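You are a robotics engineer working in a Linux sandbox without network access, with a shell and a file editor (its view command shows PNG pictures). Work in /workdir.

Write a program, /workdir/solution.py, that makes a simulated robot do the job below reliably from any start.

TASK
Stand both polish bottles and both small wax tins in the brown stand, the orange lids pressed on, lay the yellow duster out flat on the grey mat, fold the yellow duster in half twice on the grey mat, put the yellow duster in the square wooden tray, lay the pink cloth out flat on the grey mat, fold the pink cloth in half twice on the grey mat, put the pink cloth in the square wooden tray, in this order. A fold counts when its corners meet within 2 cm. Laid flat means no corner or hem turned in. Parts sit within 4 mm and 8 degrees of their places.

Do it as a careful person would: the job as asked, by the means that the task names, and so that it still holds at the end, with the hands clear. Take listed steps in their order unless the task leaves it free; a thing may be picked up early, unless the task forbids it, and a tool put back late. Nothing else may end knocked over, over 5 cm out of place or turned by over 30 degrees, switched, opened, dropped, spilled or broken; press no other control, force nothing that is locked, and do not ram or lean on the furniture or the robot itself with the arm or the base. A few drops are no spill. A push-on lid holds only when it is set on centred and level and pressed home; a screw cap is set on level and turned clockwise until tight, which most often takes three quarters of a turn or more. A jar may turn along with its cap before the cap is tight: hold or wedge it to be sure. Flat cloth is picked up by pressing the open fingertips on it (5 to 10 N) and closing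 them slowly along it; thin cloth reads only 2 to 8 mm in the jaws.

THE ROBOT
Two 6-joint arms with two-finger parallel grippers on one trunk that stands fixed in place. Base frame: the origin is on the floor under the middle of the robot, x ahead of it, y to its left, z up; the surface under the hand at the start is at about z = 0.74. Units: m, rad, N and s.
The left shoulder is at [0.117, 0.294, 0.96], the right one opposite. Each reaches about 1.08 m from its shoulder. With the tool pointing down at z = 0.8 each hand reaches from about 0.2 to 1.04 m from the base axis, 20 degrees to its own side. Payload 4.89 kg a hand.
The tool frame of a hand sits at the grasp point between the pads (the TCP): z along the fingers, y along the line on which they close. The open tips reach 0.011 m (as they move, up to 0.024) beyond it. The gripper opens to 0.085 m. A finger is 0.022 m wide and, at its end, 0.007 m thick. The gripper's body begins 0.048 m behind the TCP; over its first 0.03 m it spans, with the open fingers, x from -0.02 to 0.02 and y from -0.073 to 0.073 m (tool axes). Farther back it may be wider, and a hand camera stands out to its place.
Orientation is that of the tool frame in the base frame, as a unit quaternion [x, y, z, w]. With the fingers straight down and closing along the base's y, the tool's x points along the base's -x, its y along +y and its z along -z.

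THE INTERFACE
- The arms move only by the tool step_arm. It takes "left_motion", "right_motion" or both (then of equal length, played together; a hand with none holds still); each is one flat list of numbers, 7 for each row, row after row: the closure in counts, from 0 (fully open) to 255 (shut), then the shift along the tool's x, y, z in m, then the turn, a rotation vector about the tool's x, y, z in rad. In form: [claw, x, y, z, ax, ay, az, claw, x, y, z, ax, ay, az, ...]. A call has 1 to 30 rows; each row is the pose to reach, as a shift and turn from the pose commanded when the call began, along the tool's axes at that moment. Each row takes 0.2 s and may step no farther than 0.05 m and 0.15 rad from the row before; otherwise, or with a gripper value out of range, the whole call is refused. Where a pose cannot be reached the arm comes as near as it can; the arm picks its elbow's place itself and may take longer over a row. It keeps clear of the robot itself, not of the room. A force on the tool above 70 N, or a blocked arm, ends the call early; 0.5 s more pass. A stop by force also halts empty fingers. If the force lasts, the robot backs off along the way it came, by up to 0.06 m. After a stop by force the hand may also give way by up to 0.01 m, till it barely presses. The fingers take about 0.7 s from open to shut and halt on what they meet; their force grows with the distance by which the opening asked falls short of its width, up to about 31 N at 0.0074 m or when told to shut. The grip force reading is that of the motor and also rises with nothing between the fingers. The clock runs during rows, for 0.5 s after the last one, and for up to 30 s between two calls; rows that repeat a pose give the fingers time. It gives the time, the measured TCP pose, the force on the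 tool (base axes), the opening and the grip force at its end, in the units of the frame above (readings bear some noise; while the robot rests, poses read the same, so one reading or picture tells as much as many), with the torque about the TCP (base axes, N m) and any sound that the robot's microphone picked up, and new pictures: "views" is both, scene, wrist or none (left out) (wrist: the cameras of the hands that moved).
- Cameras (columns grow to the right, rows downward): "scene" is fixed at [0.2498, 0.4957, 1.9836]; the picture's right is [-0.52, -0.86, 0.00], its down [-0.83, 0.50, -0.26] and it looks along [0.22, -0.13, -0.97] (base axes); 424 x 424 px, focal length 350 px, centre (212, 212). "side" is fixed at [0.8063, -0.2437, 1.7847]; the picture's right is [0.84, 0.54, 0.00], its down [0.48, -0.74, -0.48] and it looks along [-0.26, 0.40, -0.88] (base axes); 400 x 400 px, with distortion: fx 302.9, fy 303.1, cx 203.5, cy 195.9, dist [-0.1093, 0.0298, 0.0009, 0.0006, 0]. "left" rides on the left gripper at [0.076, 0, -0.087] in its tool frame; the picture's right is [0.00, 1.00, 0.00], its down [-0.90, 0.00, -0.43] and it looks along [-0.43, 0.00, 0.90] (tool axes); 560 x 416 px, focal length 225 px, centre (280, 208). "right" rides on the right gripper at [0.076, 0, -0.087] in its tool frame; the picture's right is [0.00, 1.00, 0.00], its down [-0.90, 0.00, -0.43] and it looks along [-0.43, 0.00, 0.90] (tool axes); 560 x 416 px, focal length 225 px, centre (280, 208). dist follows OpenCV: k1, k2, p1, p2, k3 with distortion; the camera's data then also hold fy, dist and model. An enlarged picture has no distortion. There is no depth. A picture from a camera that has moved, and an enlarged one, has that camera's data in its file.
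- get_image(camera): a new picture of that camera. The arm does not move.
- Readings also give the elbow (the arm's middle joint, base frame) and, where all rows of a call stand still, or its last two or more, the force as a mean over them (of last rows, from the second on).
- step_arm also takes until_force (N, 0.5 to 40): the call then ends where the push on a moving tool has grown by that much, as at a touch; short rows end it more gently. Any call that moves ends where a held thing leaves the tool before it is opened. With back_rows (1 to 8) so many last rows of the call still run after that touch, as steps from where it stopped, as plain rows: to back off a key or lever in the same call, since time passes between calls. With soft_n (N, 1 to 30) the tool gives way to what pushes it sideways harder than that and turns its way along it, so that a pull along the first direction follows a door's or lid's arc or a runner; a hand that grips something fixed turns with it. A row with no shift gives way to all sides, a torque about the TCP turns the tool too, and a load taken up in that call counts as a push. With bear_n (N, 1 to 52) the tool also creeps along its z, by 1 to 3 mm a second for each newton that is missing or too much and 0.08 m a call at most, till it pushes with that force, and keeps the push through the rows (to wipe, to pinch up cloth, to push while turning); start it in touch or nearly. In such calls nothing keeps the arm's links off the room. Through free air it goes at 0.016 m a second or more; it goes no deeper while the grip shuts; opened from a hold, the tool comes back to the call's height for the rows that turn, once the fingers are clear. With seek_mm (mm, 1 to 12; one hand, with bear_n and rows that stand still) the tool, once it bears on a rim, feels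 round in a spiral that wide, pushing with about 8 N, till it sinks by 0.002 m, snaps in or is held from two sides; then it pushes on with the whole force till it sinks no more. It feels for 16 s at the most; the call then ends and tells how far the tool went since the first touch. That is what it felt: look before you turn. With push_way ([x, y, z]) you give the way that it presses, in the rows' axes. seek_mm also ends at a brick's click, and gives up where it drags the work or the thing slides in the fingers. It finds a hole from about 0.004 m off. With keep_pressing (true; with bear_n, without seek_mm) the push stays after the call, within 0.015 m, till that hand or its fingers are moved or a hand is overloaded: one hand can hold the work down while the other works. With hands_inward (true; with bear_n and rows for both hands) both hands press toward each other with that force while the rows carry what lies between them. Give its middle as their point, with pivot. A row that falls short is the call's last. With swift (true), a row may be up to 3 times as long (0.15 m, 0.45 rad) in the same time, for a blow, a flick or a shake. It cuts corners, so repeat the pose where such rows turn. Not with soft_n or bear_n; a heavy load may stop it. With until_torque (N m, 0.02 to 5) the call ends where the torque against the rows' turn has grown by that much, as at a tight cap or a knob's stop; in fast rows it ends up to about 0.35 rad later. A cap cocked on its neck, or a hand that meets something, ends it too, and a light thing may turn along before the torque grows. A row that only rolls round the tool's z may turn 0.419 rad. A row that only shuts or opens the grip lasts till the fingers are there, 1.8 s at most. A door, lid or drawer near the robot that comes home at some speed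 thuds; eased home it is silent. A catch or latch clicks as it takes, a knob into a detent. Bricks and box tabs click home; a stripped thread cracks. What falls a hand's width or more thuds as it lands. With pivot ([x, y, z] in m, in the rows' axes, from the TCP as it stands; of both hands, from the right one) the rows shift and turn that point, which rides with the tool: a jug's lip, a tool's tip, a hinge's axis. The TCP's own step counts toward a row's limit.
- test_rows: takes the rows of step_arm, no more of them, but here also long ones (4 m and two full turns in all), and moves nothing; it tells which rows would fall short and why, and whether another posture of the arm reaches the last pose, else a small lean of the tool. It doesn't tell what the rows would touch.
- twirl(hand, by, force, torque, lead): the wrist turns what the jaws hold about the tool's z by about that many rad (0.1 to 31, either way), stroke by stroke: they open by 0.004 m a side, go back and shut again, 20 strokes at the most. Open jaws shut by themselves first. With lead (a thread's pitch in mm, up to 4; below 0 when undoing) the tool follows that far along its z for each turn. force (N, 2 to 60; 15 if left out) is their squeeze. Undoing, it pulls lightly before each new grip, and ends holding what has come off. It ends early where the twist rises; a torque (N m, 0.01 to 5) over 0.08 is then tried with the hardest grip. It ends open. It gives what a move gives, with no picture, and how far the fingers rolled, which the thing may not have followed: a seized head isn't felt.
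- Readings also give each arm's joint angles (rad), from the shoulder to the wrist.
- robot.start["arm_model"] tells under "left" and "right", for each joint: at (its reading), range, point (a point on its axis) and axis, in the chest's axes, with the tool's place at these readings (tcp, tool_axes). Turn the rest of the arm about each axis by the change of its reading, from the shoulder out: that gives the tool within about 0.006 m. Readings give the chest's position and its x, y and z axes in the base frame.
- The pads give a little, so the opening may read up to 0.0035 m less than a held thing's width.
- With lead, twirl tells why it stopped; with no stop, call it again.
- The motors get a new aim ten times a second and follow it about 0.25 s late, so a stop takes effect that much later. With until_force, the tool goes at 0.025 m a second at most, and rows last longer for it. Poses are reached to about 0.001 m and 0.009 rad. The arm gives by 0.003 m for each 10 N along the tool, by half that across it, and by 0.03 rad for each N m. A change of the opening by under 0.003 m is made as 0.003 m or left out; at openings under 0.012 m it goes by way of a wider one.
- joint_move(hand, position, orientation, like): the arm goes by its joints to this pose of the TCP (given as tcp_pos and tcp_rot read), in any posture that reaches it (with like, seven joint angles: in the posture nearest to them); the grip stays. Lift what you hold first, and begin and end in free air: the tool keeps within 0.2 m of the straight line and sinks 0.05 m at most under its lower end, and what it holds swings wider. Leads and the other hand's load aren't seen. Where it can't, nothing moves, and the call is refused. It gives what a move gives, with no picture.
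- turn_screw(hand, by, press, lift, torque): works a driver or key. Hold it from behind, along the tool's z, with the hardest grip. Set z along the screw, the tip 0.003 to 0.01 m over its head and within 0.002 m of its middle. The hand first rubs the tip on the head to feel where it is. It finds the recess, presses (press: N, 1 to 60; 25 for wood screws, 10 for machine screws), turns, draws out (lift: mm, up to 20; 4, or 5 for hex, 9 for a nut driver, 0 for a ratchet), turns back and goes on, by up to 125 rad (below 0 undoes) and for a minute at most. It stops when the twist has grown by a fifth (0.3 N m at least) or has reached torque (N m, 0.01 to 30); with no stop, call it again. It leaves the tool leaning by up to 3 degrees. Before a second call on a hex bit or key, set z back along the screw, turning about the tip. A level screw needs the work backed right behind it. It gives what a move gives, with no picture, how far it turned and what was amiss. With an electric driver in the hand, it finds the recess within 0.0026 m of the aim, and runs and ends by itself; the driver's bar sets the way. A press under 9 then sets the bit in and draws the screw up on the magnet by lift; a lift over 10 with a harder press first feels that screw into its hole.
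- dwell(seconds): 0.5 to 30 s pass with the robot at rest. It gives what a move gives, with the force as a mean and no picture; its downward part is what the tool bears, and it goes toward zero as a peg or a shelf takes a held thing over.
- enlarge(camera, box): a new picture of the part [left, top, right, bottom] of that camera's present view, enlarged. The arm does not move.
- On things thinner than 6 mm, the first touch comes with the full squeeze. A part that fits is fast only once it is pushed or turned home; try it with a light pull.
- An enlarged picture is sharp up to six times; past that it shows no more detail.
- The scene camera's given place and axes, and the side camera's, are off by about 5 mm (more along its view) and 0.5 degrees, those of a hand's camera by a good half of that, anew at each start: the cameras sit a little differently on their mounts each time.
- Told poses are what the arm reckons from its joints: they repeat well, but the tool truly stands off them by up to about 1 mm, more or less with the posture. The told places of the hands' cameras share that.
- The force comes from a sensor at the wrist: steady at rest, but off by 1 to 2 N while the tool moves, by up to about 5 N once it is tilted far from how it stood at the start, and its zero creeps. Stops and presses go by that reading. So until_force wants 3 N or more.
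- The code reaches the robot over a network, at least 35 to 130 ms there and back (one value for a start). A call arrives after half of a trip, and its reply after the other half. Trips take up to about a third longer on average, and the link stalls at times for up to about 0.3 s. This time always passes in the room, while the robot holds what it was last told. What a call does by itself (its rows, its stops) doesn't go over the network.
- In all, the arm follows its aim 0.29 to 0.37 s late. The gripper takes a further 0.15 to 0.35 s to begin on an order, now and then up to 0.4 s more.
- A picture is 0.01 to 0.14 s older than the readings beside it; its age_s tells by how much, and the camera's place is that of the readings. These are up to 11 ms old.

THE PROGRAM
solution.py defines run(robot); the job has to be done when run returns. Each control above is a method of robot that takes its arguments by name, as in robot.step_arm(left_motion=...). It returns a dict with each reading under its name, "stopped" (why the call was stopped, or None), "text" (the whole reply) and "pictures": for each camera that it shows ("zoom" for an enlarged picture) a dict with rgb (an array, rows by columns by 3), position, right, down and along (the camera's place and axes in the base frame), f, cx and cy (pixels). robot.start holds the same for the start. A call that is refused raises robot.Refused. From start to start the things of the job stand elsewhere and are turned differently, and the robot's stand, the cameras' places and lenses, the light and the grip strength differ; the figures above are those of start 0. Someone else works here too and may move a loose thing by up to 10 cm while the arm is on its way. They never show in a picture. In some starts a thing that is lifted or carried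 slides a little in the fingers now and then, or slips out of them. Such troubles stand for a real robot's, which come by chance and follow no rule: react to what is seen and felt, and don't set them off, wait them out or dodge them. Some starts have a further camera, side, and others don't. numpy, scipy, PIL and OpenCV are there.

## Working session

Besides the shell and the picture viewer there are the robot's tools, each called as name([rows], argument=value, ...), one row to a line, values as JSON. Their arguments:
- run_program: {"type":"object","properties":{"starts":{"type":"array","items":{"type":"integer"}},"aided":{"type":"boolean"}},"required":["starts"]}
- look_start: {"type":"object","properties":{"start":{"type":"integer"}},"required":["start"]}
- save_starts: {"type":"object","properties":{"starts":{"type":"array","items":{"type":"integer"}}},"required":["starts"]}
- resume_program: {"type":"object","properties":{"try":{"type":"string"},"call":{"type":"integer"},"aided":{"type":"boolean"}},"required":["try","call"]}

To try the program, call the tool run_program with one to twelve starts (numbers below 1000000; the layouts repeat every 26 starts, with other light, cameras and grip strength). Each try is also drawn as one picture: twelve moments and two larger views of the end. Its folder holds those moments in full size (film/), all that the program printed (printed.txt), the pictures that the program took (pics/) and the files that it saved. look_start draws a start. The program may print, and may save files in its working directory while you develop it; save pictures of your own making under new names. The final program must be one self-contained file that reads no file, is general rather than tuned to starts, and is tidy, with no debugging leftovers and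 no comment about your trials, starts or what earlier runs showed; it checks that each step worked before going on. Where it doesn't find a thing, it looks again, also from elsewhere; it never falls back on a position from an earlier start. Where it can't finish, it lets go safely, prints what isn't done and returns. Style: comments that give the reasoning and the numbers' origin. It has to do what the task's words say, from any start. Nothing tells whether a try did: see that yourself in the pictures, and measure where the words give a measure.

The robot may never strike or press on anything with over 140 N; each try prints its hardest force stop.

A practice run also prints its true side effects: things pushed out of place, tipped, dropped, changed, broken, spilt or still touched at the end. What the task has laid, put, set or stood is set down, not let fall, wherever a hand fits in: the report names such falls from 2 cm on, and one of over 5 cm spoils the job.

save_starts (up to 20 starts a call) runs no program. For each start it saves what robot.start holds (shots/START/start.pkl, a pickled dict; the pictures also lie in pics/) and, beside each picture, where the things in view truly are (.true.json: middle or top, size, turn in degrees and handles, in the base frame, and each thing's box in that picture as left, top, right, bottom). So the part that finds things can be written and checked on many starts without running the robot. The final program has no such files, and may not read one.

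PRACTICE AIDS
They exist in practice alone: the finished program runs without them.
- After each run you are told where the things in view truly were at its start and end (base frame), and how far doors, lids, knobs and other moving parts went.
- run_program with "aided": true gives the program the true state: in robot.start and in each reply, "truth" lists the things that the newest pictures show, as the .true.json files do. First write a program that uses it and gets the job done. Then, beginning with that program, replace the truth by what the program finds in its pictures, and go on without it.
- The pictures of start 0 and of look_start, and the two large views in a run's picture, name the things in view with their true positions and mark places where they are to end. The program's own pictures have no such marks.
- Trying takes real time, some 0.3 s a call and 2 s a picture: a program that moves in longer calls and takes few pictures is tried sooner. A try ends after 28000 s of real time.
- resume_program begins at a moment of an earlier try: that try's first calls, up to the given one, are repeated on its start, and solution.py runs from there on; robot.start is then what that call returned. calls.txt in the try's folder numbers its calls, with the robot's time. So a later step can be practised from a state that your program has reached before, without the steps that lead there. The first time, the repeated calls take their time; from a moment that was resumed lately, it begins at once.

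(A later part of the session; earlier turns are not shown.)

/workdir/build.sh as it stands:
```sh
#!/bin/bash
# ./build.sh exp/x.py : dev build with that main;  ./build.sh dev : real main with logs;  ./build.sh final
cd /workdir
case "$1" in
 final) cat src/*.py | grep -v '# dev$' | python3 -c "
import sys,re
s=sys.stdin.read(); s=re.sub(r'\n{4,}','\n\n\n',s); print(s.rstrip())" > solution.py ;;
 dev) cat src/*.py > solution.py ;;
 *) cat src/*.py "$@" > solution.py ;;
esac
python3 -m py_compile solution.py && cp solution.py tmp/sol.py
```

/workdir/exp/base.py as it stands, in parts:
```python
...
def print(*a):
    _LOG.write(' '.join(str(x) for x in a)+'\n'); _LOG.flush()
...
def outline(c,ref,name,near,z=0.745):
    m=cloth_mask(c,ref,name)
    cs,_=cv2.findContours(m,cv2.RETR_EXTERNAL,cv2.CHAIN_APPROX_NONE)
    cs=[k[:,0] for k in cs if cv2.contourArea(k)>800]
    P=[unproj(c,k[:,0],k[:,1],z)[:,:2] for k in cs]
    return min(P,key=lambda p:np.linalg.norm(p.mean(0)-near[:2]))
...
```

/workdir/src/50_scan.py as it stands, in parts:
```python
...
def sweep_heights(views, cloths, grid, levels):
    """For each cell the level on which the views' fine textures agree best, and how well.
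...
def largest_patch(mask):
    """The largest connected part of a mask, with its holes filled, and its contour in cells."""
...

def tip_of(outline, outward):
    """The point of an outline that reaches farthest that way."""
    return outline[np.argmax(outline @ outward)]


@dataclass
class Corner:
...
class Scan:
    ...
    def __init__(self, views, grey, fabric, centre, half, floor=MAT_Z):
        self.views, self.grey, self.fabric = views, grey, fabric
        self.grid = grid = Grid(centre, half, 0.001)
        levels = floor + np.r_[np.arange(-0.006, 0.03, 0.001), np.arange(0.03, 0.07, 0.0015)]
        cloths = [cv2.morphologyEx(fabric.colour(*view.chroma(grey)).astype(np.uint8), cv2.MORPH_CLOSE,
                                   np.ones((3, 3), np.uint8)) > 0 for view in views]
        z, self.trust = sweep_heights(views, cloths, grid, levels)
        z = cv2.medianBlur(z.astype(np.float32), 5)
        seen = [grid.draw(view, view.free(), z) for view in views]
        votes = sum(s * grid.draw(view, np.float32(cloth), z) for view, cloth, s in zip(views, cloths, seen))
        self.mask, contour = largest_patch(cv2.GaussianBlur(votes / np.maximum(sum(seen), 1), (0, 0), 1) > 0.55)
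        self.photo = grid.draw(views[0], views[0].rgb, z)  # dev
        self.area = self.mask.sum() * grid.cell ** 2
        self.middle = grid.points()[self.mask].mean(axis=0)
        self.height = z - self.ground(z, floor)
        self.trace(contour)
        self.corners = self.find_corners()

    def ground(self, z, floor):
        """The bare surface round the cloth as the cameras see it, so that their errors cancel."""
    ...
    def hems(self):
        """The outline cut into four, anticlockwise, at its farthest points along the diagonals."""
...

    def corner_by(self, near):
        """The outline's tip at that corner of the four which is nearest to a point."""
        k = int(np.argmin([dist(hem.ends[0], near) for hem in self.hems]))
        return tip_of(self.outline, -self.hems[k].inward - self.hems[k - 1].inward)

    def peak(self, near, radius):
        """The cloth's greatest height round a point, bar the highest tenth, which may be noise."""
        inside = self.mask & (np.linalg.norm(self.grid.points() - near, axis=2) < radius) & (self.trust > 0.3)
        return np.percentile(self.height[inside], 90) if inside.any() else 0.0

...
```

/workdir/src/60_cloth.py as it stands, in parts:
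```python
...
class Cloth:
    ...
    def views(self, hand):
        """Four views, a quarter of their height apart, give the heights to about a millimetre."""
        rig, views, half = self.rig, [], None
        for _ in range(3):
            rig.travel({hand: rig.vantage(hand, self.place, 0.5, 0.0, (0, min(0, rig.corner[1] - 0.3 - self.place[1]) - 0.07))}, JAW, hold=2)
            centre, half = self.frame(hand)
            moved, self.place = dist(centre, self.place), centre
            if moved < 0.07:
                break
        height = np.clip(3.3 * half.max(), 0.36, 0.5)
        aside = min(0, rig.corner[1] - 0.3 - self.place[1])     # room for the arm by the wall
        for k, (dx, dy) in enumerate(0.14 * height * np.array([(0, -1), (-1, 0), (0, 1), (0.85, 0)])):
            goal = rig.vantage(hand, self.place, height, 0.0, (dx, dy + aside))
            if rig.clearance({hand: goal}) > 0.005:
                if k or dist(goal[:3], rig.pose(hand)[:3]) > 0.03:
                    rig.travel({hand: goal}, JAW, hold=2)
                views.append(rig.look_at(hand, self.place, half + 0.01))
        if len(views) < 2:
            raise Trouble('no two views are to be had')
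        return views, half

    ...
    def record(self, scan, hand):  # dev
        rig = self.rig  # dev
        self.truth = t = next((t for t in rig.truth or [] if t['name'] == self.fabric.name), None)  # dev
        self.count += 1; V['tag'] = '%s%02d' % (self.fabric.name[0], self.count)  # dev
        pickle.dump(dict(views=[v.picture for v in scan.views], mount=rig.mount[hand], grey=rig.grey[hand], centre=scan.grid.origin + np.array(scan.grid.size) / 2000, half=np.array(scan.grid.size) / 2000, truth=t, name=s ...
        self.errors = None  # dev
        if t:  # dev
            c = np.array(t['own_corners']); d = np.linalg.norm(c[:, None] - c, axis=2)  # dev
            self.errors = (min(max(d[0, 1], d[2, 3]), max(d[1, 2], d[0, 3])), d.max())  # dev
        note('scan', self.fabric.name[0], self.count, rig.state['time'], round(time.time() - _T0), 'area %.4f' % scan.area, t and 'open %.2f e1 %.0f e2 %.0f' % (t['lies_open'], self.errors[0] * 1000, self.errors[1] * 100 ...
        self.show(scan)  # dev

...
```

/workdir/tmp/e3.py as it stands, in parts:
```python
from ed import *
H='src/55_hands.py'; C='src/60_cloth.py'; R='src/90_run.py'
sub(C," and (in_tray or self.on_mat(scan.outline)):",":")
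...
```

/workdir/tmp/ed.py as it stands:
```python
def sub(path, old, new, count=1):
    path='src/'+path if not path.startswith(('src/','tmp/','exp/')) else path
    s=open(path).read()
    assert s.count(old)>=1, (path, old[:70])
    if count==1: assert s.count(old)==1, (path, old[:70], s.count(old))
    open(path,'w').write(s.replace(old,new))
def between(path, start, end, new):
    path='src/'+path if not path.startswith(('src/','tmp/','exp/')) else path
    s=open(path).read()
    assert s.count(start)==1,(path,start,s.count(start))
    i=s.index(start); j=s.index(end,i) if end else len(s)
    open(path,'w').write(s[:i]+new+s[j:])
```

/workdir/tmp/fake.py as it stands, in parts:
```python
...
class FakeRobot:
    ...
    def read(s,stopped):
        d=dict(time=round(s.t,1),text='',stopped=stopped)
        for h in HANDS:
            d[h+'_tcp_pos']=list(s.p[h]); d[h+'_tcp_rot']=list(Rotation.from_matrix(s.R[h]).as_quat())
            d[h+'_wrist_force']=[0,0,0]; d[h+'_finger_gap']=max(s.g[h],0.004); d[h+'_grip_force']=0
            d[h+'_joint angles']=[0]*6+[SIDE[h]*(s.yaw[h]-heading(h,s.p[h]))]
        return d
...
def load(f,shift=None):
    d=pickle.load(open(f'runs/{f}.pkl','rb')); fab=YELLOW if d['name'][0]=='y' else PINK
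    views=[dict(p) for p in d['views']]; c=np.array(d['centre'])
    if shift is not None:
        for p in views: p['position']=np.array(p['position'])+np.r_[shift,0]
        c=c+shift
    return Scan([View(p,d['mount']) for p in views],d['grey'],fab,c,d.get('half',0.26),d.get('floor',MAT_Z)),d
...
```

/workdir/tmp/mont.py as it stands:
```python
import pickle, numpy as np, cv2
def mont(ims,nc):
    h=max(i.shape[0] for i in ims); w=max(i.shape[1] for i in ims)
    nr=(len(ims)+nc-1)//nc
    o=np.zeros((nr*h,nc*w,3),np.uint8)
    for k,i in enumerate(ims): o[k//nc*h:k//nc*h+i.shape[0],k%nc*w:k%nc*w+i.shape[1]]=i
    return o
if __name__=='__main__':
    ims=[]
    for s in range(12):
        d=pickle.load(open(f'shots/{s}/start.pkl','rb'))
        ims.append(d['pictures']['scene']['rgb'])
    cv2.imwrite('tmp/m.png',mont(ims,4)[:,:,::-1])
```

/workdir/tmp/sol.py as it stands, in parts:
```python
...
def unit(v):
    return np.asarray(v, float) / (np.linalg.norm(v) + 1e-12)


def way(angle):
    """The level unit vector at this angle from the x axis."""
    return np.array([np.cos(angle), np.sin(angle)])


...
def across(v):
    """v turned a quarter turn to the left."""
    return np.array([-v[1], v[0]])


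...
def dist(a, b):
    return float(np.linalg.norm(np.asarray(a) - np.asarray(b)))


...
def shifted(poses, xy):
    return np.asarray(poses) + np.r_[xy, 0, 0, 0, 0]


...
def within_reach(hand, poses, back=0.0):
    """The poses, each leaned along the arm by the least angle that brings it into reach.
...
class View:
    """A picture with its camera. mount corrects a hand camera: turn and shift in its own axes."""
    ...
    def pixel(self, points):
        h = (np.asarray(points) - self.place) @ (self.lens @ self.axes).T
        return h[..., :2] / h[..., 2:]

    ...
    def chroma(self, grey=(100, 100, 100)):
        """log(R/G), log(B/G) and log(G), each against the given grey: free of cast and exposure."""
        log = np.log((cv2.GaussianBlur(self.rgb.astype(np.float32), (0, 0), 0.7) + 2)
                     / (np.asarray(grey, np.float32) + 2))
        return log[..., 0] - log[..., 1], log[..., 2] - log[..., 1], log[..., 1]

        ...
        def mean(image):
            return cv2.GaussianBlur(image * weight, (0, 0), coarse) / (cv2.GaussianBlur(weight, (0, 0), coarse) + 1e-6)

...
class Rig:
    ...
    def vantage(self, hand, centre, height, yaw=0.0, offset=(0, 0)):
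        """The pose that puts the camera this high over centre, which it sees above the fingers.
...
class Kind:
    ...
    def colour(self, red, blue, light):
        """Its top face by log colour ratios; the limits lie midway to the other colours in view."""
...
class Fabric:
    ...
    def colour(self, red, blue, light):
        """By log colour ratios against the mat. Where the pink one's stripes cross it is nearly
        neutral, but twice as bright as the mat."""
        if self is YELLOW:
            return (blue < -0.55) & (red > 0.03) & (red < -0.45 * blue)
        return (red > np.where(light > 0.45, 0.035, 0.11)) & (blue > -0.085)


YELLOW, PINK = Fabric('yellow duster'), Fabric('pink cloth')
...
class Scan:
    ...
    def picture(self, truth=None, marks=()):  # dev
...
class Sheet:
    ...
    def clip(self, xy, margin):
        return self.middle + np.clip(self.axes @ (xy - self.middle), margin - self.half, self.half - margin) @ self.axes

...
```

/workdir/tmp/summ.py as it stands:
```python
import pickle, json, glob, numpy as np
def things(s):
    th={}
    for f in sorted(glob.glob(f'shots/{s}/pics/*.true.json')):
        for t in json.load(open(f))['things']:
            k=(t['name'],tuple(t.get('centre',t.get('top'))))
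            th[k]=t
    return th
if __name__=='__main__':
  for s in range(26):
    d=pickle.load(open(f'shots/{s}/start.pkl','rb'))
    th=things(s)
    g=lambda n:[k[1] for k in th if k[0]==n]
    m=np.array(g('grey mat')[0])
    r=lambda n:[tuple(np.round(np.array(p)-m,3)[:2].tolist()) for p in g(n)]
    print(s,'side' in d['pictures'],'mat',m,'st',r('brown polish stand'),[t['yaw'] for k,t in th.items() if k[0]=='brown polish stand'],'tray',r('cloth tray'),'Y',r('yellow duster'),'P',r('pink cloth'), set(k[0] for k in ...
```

View /workdir/tmp/m.png

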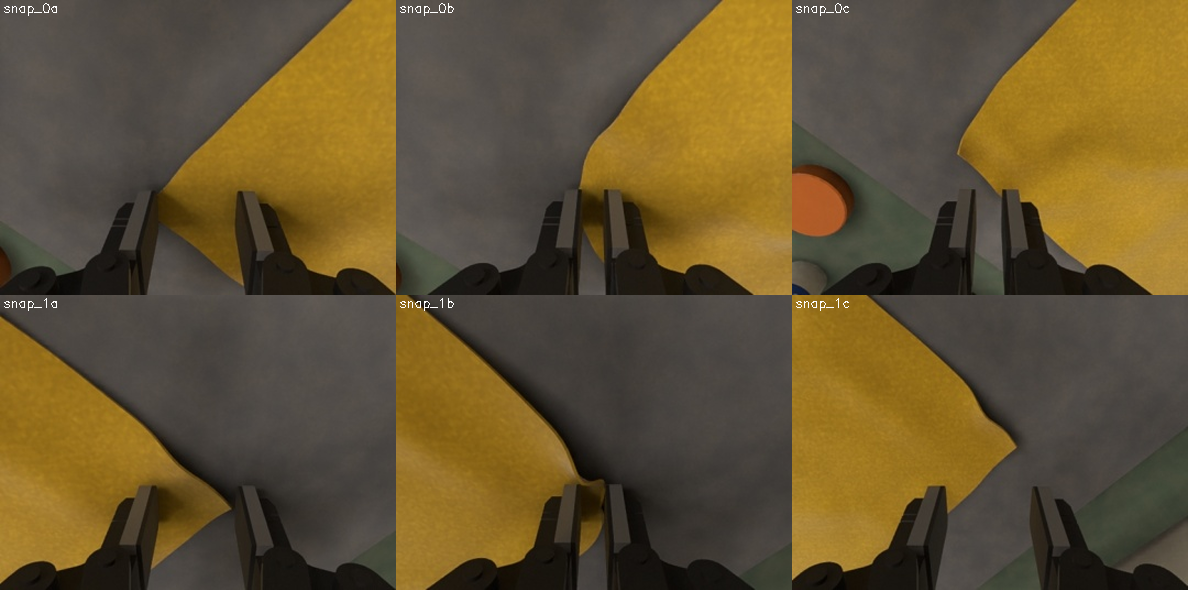

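```bash
cd /workdir; sed -n 1,110p src/20_camera.py; grep -n "def vantage" -A28 src/30_rig.py; grep -n "def look_at" -A22 src/30_rig.py
```

```text
# ---------------------------------------------------------------------------------------------
# Pictures
# ---------------------------------------------------------------------------------------------
CAMERA_AT = np.array([0.076, 0, -0.087])                                # in the tool's axes
CAMERA_AXES = np.array([[0, 1, 0], [-0.903, 0, -0.43], [-0.43, 0, 0.903]])  # right, down, along
CLEAR_SIGHT = np.array([-0.14, 0, 0.99])    # meets the bench midway in the view above the fingers


class View:
    """A picture with its camera. mount corrects a hand camera: turn and shift in its own axes."""

    def __init__(self, picture, mount=None):
        self.picture = picture
        self.rgb = picture['rgb']
        self.on_hand = mount is not None
        self.axes = np.array([picture['right'], picture['down'], picture['along']], float)
        self.place = np.array(picture['position'], float)
        if self.on_hand:
            self.place = self.place + mount[3:] @ self.axes
            self.axes = Rotation.from_rotvec(mount[:3]).as_matrix() @ self.axes
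        # The told centre counts from the picture's edge, array indices from a pixel's middle.
        self.lens = np.array([[picture['f'], 0, picture['cx'] - 0.5],
                              [0, picture.get('fy', picture['f']), picture['cy'] - 0.5], [0, 0, 1]])

    def pixel(self, points):
        h = (np.asarray(points) - self.place) @ (self.lens @ self.axes).T
        return h[..., :2] / h[..., 2:]

    def ray(self, pixels):
        pixels = np.asarray(pixels, float)
        h = np.concatenate([pixels, np.ones(pixels.shape[:-1] + (1,))], axis=-1)
        return h @ np.linalg.inv(self.lens @ self.axes).T

    def ground(self, pixels, z):
        """Where the pixels' rays meet the level z (x and y only)."""
        d = self.ray(pixels)
        return self.place[:2] + d[..., :2] * (z - self.place[2]) / d[..., 2:]

    def free(self):
        """1 where the hand's own open fingers cannot be in the picture."""
        v, u = np.indices(self.rgb.shape[:2])
        x = np.abs(u - self.lens[0, 2]) / self.lens[0, 0]
        y = (v - self.lens[1, 2]) / self.lens[1, 1]
        free = (y < 0.13) | ((x < 0.26) & (y < 0.62)) | ((x > 0.64) & (y < 0.40))
        return (free | (not self.on_hand)).astype(np.float32)

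    def chroma(self, grey=(100, 100, 100)):
        """log(R/G), log(B/G) and log(G), each against the given grey: free of cast and exposure."""
        log = np.log((cv2.GaussianBlur(self.rgb.astype(np.float32), (0, 0), 0.7) + 2)
                     / (np.asarray(grey, np.float32) + 2))
        return log[..., 0] - log[..., 1], log[..., 2] - log[..., 1], log[..., 1]

    def grain(self, part=None, fine=0.7, coarse=6.0):
        """Texture between two sizes in pixels, at even contrast; only within part, if given."""
        g = cv2.GaussianBlur(np.log(self.rgb.astype(np.float32).sum(axis=2) + 10), (0, 0), fine)
        weight = np.ones_like(g) if part is None else cv2.erode(np.float32(part), np.ones((5, 5), np.uint8))

        def mean(image):
            return cv2.GaussianBlur(image * weight, (0, 0), coarse) / (cv2.GaussianBlur(weight, (0, 0), coarse) + 1e-6)

        g -= mean(g)
        return weight * g / np.sqrt(mean(g * g) + 1e-5)


class Grid:
    """A map of part of the bench: columns run along x, rows along y."""

    def __init__(self, centre, half, cell):
        self.cell = cell
        self.origin = np.asarray(centre)[:2] - half
        self.size = tuple(int(n) for n in np.ceil(2 * np.broadcast_to(half, 2) / cell))

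    def xy(self, cells):
        return self.origin + self.cell * np.asarray(cells, float)

    def cells(self, xy):
        return (np.asarray(xy) - self.origin) / self.cell

    def points(self):
        return self.xy(np.dstack(np.meshgrid(np.arange(self.size[0]), np.arange(self.size[1]))))

    def draw(self, view, image, z):
        """The view's image as it would lie on the level z, or on a map of heights."""
        if np.ndim(z):
            pixels = view.pixel(np.dstack([self.points(), z])).astype(np.float32)
            return cv2.remap(image, pixels, None, cv2.INTER_LINEAR)
        plane = np.column_stack([[self.cell, 0, 0], [0, self.cell, 0], [*self.origin, z] - view.place])
        return cv2.warpPerspective(image, view.lens @ view.axes @ plane, self.size,
                                   flags=cv2.INTER_LINEAR | cv2.WARP_INVERSE_MAP)

    def read(self, image, xy):
        cells = np.clip(np.round(self.cells(xy)).astype(int), 0, np.array(self.size) - 1)
        return image[cells[..., 1], cells[..., 0]]


def peak_shift(before, top, after):
    """Where a parabola through three samples peaks, in steps from the middle one."""
    return np.clip(0.5 * (before - after) / np.minimum(before - 2 * top + after, -1e-9), -1, 1)


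def find_box(grid, patch, half, band):
    """The middle and the long axis (within 30 degrees of y) of the rectangle that has the patch
    in a band inside its edge and none in a band outside; None if even the best fits poorly."""
    n = int((np.hypot(*half) + 1.5 * band) / grid.cell)
    cells = grid.cell * np.dstack(np.meshgrid(*[np.arange(-n, n + 1)] * 2))
    best = (0, None, None)
    for angle in np.pi / 2 + np.radians(np.arange(-30, 31, 1.5)):
        out = (np.abs(cells @ np.array([way(angle), across(way(angle))]).T) - half).max(axis=2)
211:    def vantage(self, hand, centre, height, yaw=0.0, offset=(0, 0)):
212-        """The pose that puts the camera this high over centre, which it sees above the fingers.
213-        Near a wall the hand keeps off and looks on from the side."""
214-        q = pose(centre, MAT_Z + height - 0.087, yaw)
215-        for _ in range(4):
216-            axes = frames(q)[0]
217-            sight = axes @ CLEAR_SIGHT
218-            camera = np.r_[centre + np.asarray(offset), MAT_Z] + sight * height / sight[2]
219-            goal = np.r_[camera - axes @ CAMERA_AT, q[3:]]
220-            reached = within_reach(hand, goal)
221-            q = np.r_[goal[:4], (goal[4:] + reached[4:]) / 2]
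222-        for _ in range(4):
223-            arm = Posture(hand, reached)
224-            room = (self.corner - arm.centres[0, :, :2] - arm.RADII[:, None]).min(axis=0)
225-            reached[:2] -= np.clip(0.02 - room, 0, 0.1)
226-        return within_reach(hand, reached)
227-
228-    # ----- getting to know the place
229-
230-    def survey(self):
231-        """Finds the mat, calibrates both hand cameras on it and takes its grey as their white."""
232-        start = self.robot.start['pictures']
233-        views = [View(start[name], self.mount.get(name)) for name in ('scene', *HANDS) if name in start]
234-        self.mat = find_mat(views)
235-        for hand in HANDS:
236-            if self.mat is None:
237-                self.travel({hand: raised(self.pose(hand), 0.12)}, JAW, hold=1)
238-                views.append(self.look(hand))
239-                self.mat = find_mat(views)
198:    def look_at(self, hand, centre, half, z=MAT_Z):
199-        """An enlarged picture of the box round centre, from where the hand stands."""
200-        axes = self.axes(hand)
201-        camera = axes @ CAMERA_AXES.T
202-        local = np.array([[*(centre + half * np.array(signs)), z] for signs in itertools.product((-1, 1), repeat=2)])
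203-        local = (local - self.state[hand + '_tcp_pos'] - axes @ CAMERA_AT) @ camera
204-        if hand not in self.robot.start.setdefault('pictures', {}): self.robot.start['pictures'][hand] = self.look(hand).picture  # dev
205-        told = self.robot.start['pictures'][hand]
206-        pixels = told['f'] * local[:, :2] / np.maximum(local[:, 2:], 0.02) + [told['cx'], told['cy']]
207-        size = np.array(told['rgb'].shape[1::-1])
208-        low = np.clip(pixels.min(axis=0), 0, size - 60)
209-        return self.look(hand, [*low, *np.clip(pixels.max(axis=0), low + 60, size)])
210-
211-    def vantage(self, hand, centre, height, yaw=0.0, offset=(0, 0)):
212-        """The pose that puts the camera this high over centre, which it sees above the fingers.
213-        Near a wall the hand keeps off and looks on from the side."""
214-        q = pose(centre, MAT_Z + height - 0.087, yaw)
215-        for _ in range(4):
216-            axes = frames(q)[0]
217-            sight = axes @ CLEAR_SIGHT
218-            camera = np.r_[centre + np.asarray(offset), MAT_Z] + sight * height / sight[2]
219-            goal = np.r_[camera - axes @ CAMERA_AT, q[3:]]
220-            reached = within_reach(hand, goal)
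```

```bash
cd /workdir; export PYTHONPATH=$PYTHONPATH:tmp; ./build.sh dev; cat > tmp/t30.py <<'E'
from fake import *
from mont import mont
ims=[]
for f in ['072_start160/scan_y08','072_start160/scan_y12']:
    d=pickle.load(open(f'runs/{f}.pkl','rb'))
    for p in d['views']:
        v=View(p,d['mount']); r,b,l=v.chroma(d['grey']); m=YELLOW.colour(r,b,l)
        im=v.rgb[:,:,::-1].copy(); e=cv2.morphologyEx(m.astype('u1'),cv2.MORPH_GRADIENT,np.ones((2,2),'u1'))>0; im[e]=(255,0,0)
        print(f,im.shape,v.place.round(2))
        ims.append(cv2.resize(im,(460,int(460*im.shape[0]/im.shape[1]))))
    h,w=r.shape
    for y in range(20,h,h//14): print('  ',y,r[y,w//2].round(2),b[y,w//2].round(2),l[y,w//2].round(2),v.rgb[y,w//2])
cv2.imwrite('tmp/m.png',mont(ims,4))
E
python3 tmp/t30.py
```

```text
072_start160/scan_y08 (416, 560, 3) [ 0.63 -0.04  1.25]
072_start160/scan_y08 (416, 560, 3) [ 0.63 -0.    1.25]
072_start160/scan_y08 (416, 560, 3) [0.68 0.07 1.25]
072_start160/scan_y08 (416, 560, 3) [0.67 0.03 1.25]
   20 0.01 -0.01 0.05 [110 105  96]
   49 0.21 -1.4 0.36 [182 140  28]
   78 0.2 -1.37 0.39 [188 147  33]
   107 0.2 -1.33 0.4 [190 148  36]
   136 0.21 -1.4 0.38 [185 144  30]
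   165 0.2 -1.33 0.38 [186 146  35]
   194 0.21 -1.41 0.3 [173 133  28]
   223 0.21 -1.39 0.3 [174 135  30]
   252 0.2 -1.37 0.36 [182 142  31]
   281 0.2 -1.36 0.38 [185 145  33]
   310 0.2 -1.32 0.44 [199 156  37]
   339 0.2 -1.33 0.44 [197 155  36]
   368 0.19 -1.32 0.45 [196 155  36]
   397 -0.01 0.02 0.02 [105 102  96]
072_start160/scan_y12 (416, 560, 3) [ 0.86 -0.45  1.11]
072_start160/scan_y12 (416, 560, 3) [ 0.85 -0.41  1.11]
072_start160/scan_y12 (416, 560, 3) [ 0.86 -0.36  1.11]
072_start160/scan_y12 (416, 560, 3) [ 0.86 -0.4   1.11]
   20 -0.06 -0.1 -0.29 [72 75 64]
   49 -0.08 -0.09 -0.36 [66 71 61]
   78 0.19 -0.39 0.15 [144 118  74]
   107 0.21 -1.33 0.28 [167 134  32]
   136 0.2 -1.35 0.38 [184 149  35]
   165 0.2 -1.33 0.34 [177 142  34]
   194 0.21 -1.34 0.29 [170 136  32]
   223 0.21 -1.37 0.32 [174 139  32]
   252 0.21 -1.32 0.31 [174 139  34]
   281 0.2 -1.31 0.39 [187 151  37]
   310 0.2 -1.32 0.42 [193 156  37]
   339 0.2 -1.33 0.41 [190 152  36]
   368 0.18 -0.67 0.25 [157 129  61]
   397 0.16 -0.35 0.36 [173 146  97]
```

View /workdir/tmp/m.png

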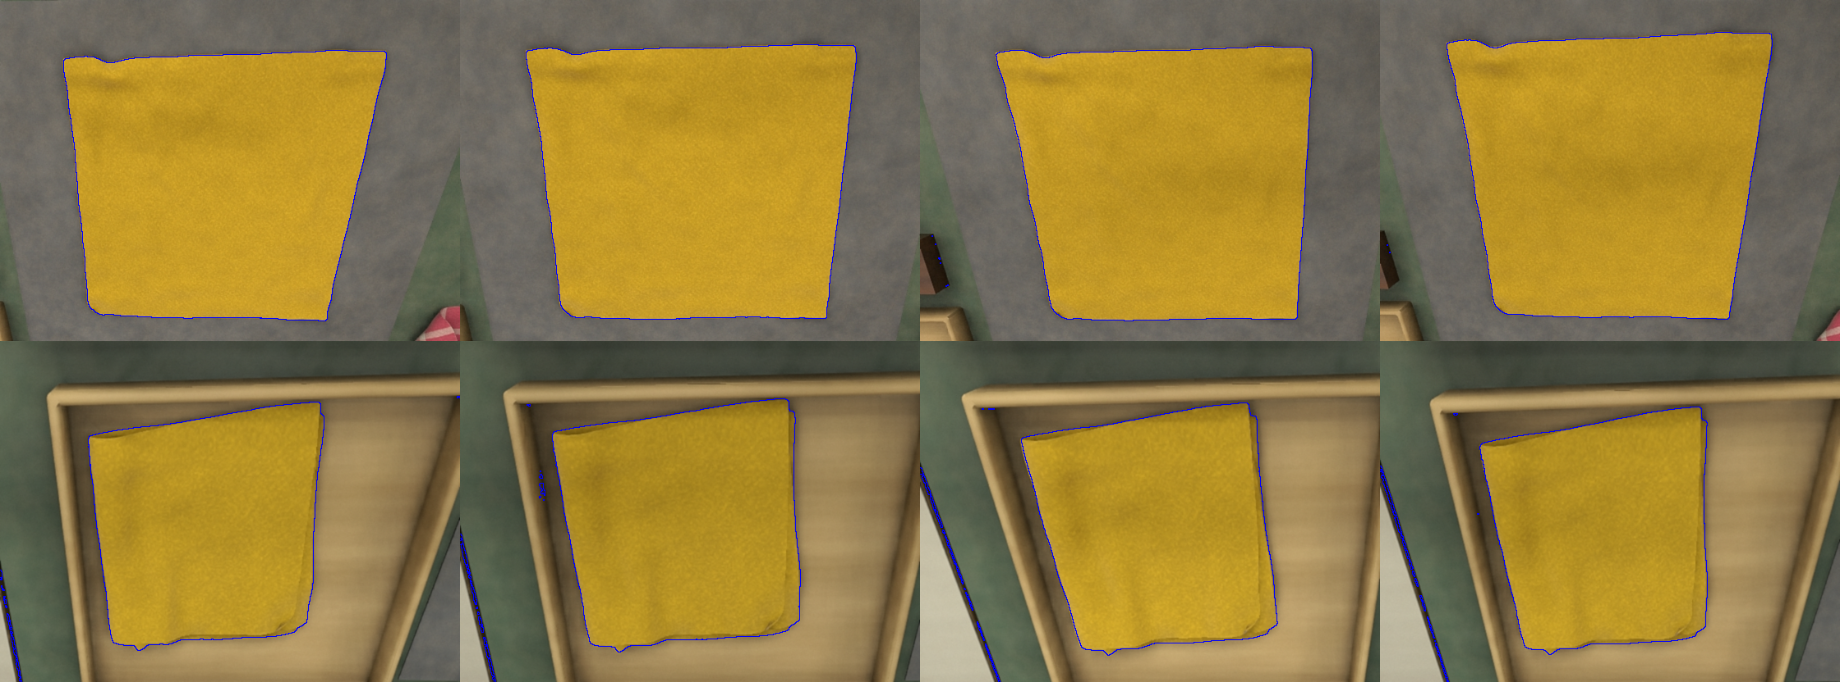

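```bash
cd /workdir; export PYTHONPATH=$PYTHONPATH:tmp; cat > tmp/t31.py <<'E'
from fake import *
from mont import mont
ims=[];ims2=[]
for f in sys.argv[1:]:
    t=time.time(); s,d=load(f); print(f,round(time.time()-t,1),np.percentile(s.trust[s.mask],[2,10,50]).round(2))
    p=s.picture(d['truth']); 
    tr=cv2.applyColorMap(np.clip(s.trust*255,0,255).astype('u1'),cv2.COLORMAP_TURBO)
    pad = lambda m: cv2.copyMakeBorder(m, *[max(0, x) for n in m.shape[:2] for x in ((520 - n) // 2, 520 - n - (520 - n) // 2)], 0)[:520, :520]
    ims.append(cv2.resize(np.vstack([p[60:460,60:460],p[580:980,60:460],pad(tr)[60:460,60:460]]),None,fx=0.8,fy=0.8,interpolation=cv2.INTER_AREA))
cv2.imwrite('tmp/m.png',mont(ims,len(ims)))
E
python3 tmp/t31.py 072_start160/scan_y08 072_start160/scan_y12 072_start167/scan_y17 072_start163/scan_y12 072_start183/scan_y13
```

```text
072_start160/scan_y08 1.0 [0.65 0.71 0.78]
072_start160/scan_y12 0.5 [0.67 0.79 0.85]
072_start167/scan_y17 0.9 [0.58 0.64 0.73]
072_start163/scan_y12 0.4 [0.49 0.67 0.81]
072_start183/scan_y13 0.6 [0.44 0.6  0.76]
```

View /workdir/tmp/m.png

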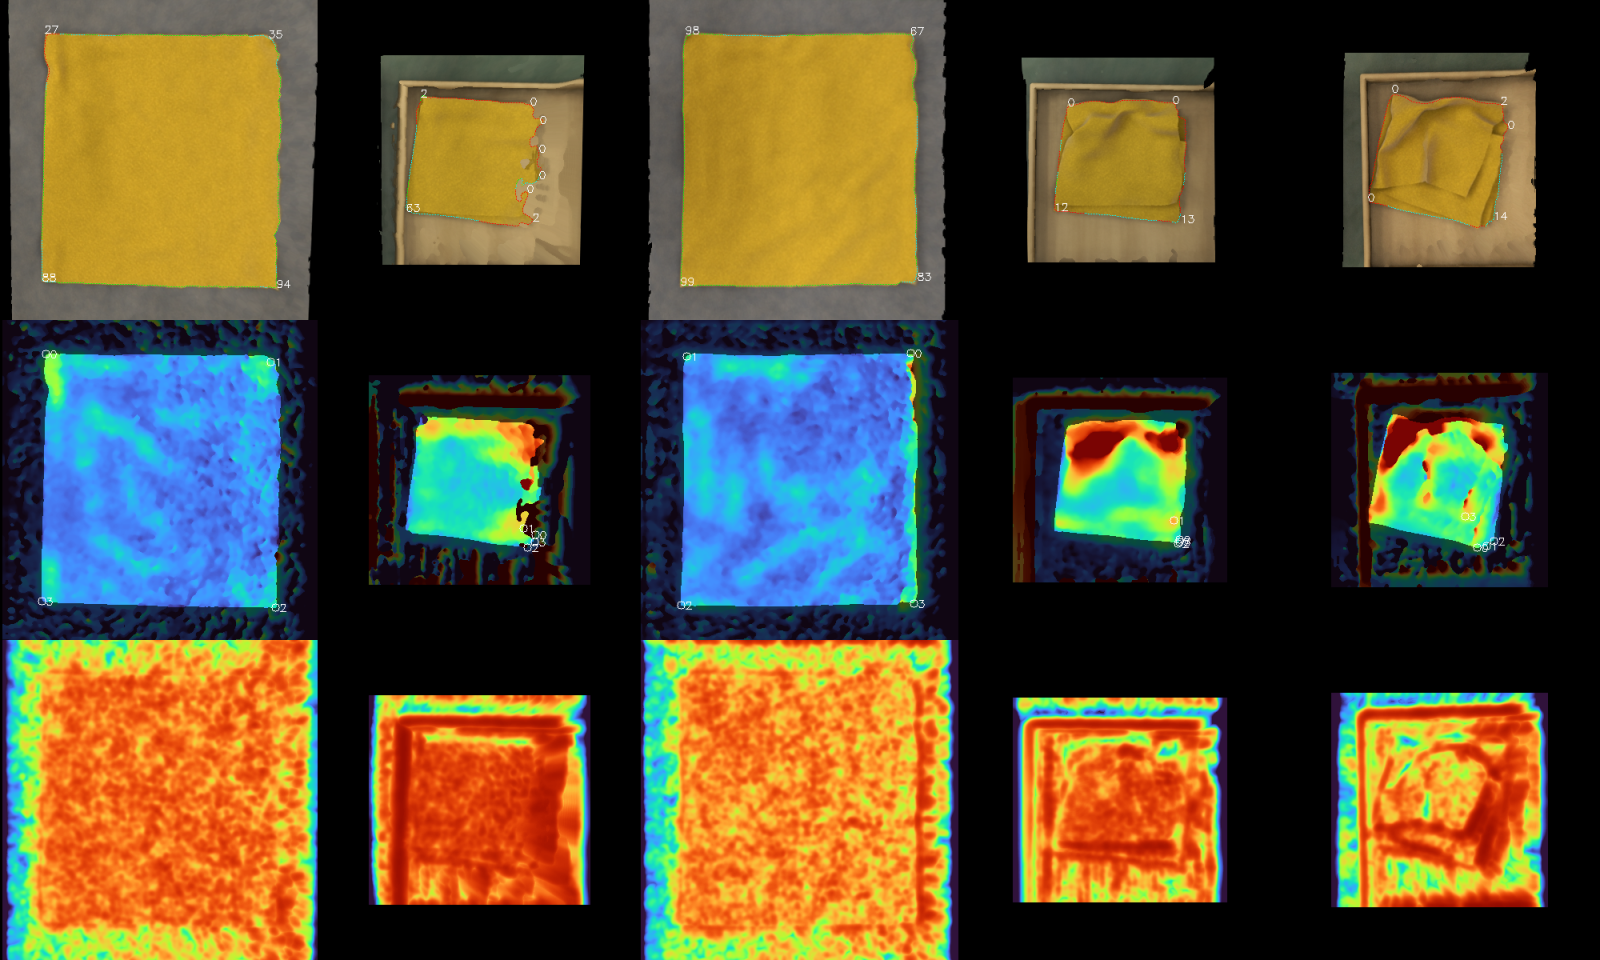

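```bash
cd /workdir; export PYTHONPATH=$PYTHONPATH:tmp; cat > tmp/e1.py <<'E'
from ed import sub
sub('src/50_scan.py','''        z, self.trust = sweep_heights(views, cloths, grid, levels)
''','''        self.floor, self.silhouettes = floor, [largest_patch(cloth)[1] for cloth in cloths]
        z, self.trust = sweep_heights(views, cloths, grid, levels)
''')
sub('src/50_scan.py','''    def corner_by(self, near):
        """The outline's tip at that corner of the four which is nearest to a point."""
        k = int(np.argmin([dist(hem.ends[0], near) for hem in self.hems]))
        return tip_of(self.outline, -self.hems[k].inward - self.hems[k - 1].inward)
''','''    def tip(self, k):
        """The outermost point of the corner at which side k begins, with its height. A curled tip is
        too small for the map of heights, but shows by how far its silhouette reaches in each view."""
        outward, near = -unit(self.hems[k].inward + self.hems[k - 1].inward), self.hems[k].ends[0]
        terms, reaches = [], []
        for view, silhouette in zip(self.views, self.silhouettes):
            points = view.ground(silhouette, self.floor)
            slant = (near - view.place[:2]) / (view.place[2] - self.floor)
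            for toward in (turned(outward, angle) for angle in (-0.4, -0.2, 0, 0.2, 0.4)):
                terms.append([*toward, toward @ slant])
                reaches.append((points @ toward).max())
        # A blunt tip reaches differently far in each direction, so only the views are compared.
        slants, seen = (np.reshape(values, (-1, 5)) for values in (np.array(terms)[:, 2], reaches))
        slants, seen = slants - slants.mean(axis=0), seen - seen.mean(axis=0)
        height = np.clip(np.sum(slants * seen) / np.sum(slants ** 2), 0, 0.04)
        terms = np.array(terms)
        return np.r_[np.linalg.lstsq(terms[:, :2], reaches - height * terms[:, 2], rcond=None)[0], height]
''')
sub('src/50_scan.py','''def tip_of(outline, outward):
    """The point of an outline that reaches farthest that way."""
    return outline[np.argmax(outline @ outward)]


''','')
sub('src/60_cloth.py','''        for k, (dx, dy) in enumerate(0.14 * height * np.array([(0, -1), (-1, 0), (0, 1), (0.85, 0)])):
            goal = rig.vantage(hand, self.place, height, 0.0, (dx, dy + aside))
''','''        farthest = rig.vantage(hand, self.place, height, 0.0, (0.12 * height, aside))
        for k, step in enumerate(0.14 * height * np.array([(-0.85, -1), (-1.85, 0), (-0.85, 1), (0, 0)])):
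            goal = within_reach(hand, shifted(farthest, step))
''')
E
python3 tmp/e1.py; ./build.sh dev; cat > tmp/cache.py <<'E'
"""all scans with truth of some runs -> tmp/sc/*.pkl (without pictures)"""
from fake import *
import os
os.makedirs('tmp/sc',exist_ok=True)
fs=[f[5:-4] for r in sys.argv[2:] for f in sorted(glob.glob('runs/%s_*/scan_*.pkl'%r))]
for f in fs[int(sys.argv[1])::2]:
    d=pickle.load(open(f'runs/{f}.pkl','rb')); t=d['truth']
    if not t: continue
    c=np.array(t['own_corners']); D=np.linalg.norm(c[:,None,:2]-c[None,:,:2],axis=2)
    e1=min(max(D[0,1],D[2,3]),max(D[1,2],D[0,3])); e2=D.max()
    kind='P' if e2<0.08 else 'S' if e1<0.06 and e2>0.24 else 'F' if t['lies_open']>0.955 else None
    if not kind: continue
    try: s,d=load(f)
    except Exception as e: print(f,e); continue
    d.pop('views')
    pickle.dump((s,d,kind,e1,e2),open('tmp/sc/%s_%s.pkl'%(kind,f.replace('/','_')),'wb'))
E
time (python3 tmp/cache.py 0 053 063 072 & python3 tmp/cache.py 1 053 063 072; wait); ls tmp/sc | cut -c1 | uniq -c; du -sh tmp/sc
cat > tmp/t32.py <<'E'
from fake import *
R=[]
for f in sorted(glob.glob('tmp/sc/F_*')):
    s,d,kind,e1,e2=pickle.load(open(f,'rb')); c=np.array(d['truth']['own_corners'])
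    for k in range(4):
        t=s.tip(k); x=c[np.argmin(np.linalg.norm(c[:,:2]-t[:2],axis=1))]; out=-unit(s.hems[k].inward+s.hems[k-1].inward)
        R.append((x[2]-0.742,t[2],s.peak(t[:2],0.02),(t[:2]-x[:2])@out,(s.hems[k].ends[0]-x[:2])@out,(s.hems[k].ends[0]-t[:2])@out,d['name'][0]=='p'))
R=np.array(R)*1000; np.save('tmp/R.npy',R)
for lo,hi in((-2,2.5),(2.5,6),(6,9),(9,12),(12,15),(15,40)):
    m=(R[:,0]>lo)&(R[:,0]<=hi); print(lo,hi,m.sum(),'tipz',np.percentile(R[m,1],[10,50,90]).round(1),'peak',np.percentile(R[m,2],[10,50,90]).round(1),'xyerr',np.percentile(R[m,3],[10,50,90]).round(1),'short true',np.percentile(R[m,4],[10,50,90]).round(1),'est',np.percentile(R[m,5],[10,50,90]).round(1))
print(np.corrcoef(R[:,0],R[:,1])[0,1],np.corrcoef(R[:,0],R[:,2])[0,1],np.corrcoef(np.hypot(R[:,0],R[:,4]),np.hypot(R[:,1],R[:,5]))[0,1])
E
python3 tmp/t32.py
```

```text
    184 F
    125 P
     93 S
1.9G	tmp/sc
-2 2.5 378 tipz [0.  1.6 6.6] peak [2.4 6.  9.8] xyerr [-2.6 -1.1 12. ] short true [-2.   2.1 23.4] est [-0.5  3.2 12.7]
2.5 6 90 tipz [2.6 4.2 6.5] peak [3.6 5.6 9.2] xyerr [-2.4 -1.1  0.1] short true [-1.2  1.8  5.3] est [0.  2.9 7.2]
6 9 79 tipz [4.5 6.4 8.5] peak [4.  5.9 9.3] xyerr [-2.4 -0.9  0.6] short true [-1.   2.7  5.6] est [0.8 3.4 6.5]
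9 12 72 tipz [ 6.   8.5 10.3] peak [4.3 7.2 9.8] xyerr [-2.  -0.5  4.3] short true [-1.1  3.4 14.4] est [ 0.1  4.1 10.5]
12 15 70 tipz [ 6.2 11.4 14.3] peak [ 6.2  9.4 13.7] xyerr [-1.7  0.2  7.8] short true [ 0.3  6.6 17.3] est [-0.3  6.2 12.3]
15 40 47 tipz [10.  14.2 16.2] peak [ 7.9 12.6 17.4] xyerr [-2.1  0.7  7.7] short true [ 2.5  9.7 23.4] est [ 3.3  8.6 15.2]
0.7885979969300903 0.46463798429117703 0.839469677214511
real	2m31.640s
user	4m39.055s
sys	0m8.301s
```

```bash
cd /workdir; export PYTHONPATH=$PYTHONPATH:tmp; cat > tmp/t33.py <<'E'
from fake import *
from mont import mont
items=[]; seen=[]
for f in sorted(glob.glob('tmp/sc/P_*')):
    s,d,kind,e1,e2=pickle.load(open(f,'rb')); c=np.array(d['truth']['own_corners'])
    sig=(f[:21],np.linalg.norm(c[:,None]-c,axis=2))
    if any(a==sig[0] and np.abs(b-sig[1]).max()<0.0035 for a,b in seen): continue
    seen.append(sig)
    if e2>0.04: continue
    k=int(np.argmin([dist(h.ends[0],c[:,:2].mean(0)) for h in s.hems])); O=s.hems[k].ends[0]
    u=s.hems[k].along; v=across(u)
    g=np.dstack(np.meshgrid(np.arange(-15,75,0.5),np.arange(-15,75,0.5)))/1000
    P=O+g[...,:1]*u+g[...,1:]*v
    view=max(s.views,key=lambda w:(w.place[:2]-O)@-(u+v))
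    im=cv2.remap(view.rgb,view.pixel(np.dstack([P,np.full(P.shape[:2],s.floor+0.006)])).astype('f4'),None,cv2.INTER_CUBIC)[:,:,::-1].copy()
    H=s.grid.read(s.height,P); hm=cv2.applyColorMap(np.clip((H+0.002)/0.024*255,0,255).astype('u1'),cv2.COLORMAP_TURBO); hm[~s.grid.read(s.mask,P)]//=3
    for x in c: cv2.circle(hm,(int(((x[:2]-O)@u*1000+15)*2),int(((x[:2]-O)@v*1000+15)*2)),3,(255,255,255),1)
    cv2.putText(im,'%d %s'%(e2*1000,f[9:12]+f[17:21]+f[-7:-4]),(2,12),0,0.4,(255,255,255),1)
    items.append((e2,np.vstack([im[:150,:150],hm[:110,:150]])))
items.sort(key=lambda x:x[0]); print(len(items))
cv2.imwrite('tmp/m.png',mont([i for _,i in items],13))
E
python3 tmp/t33.py
```

```text
52
```

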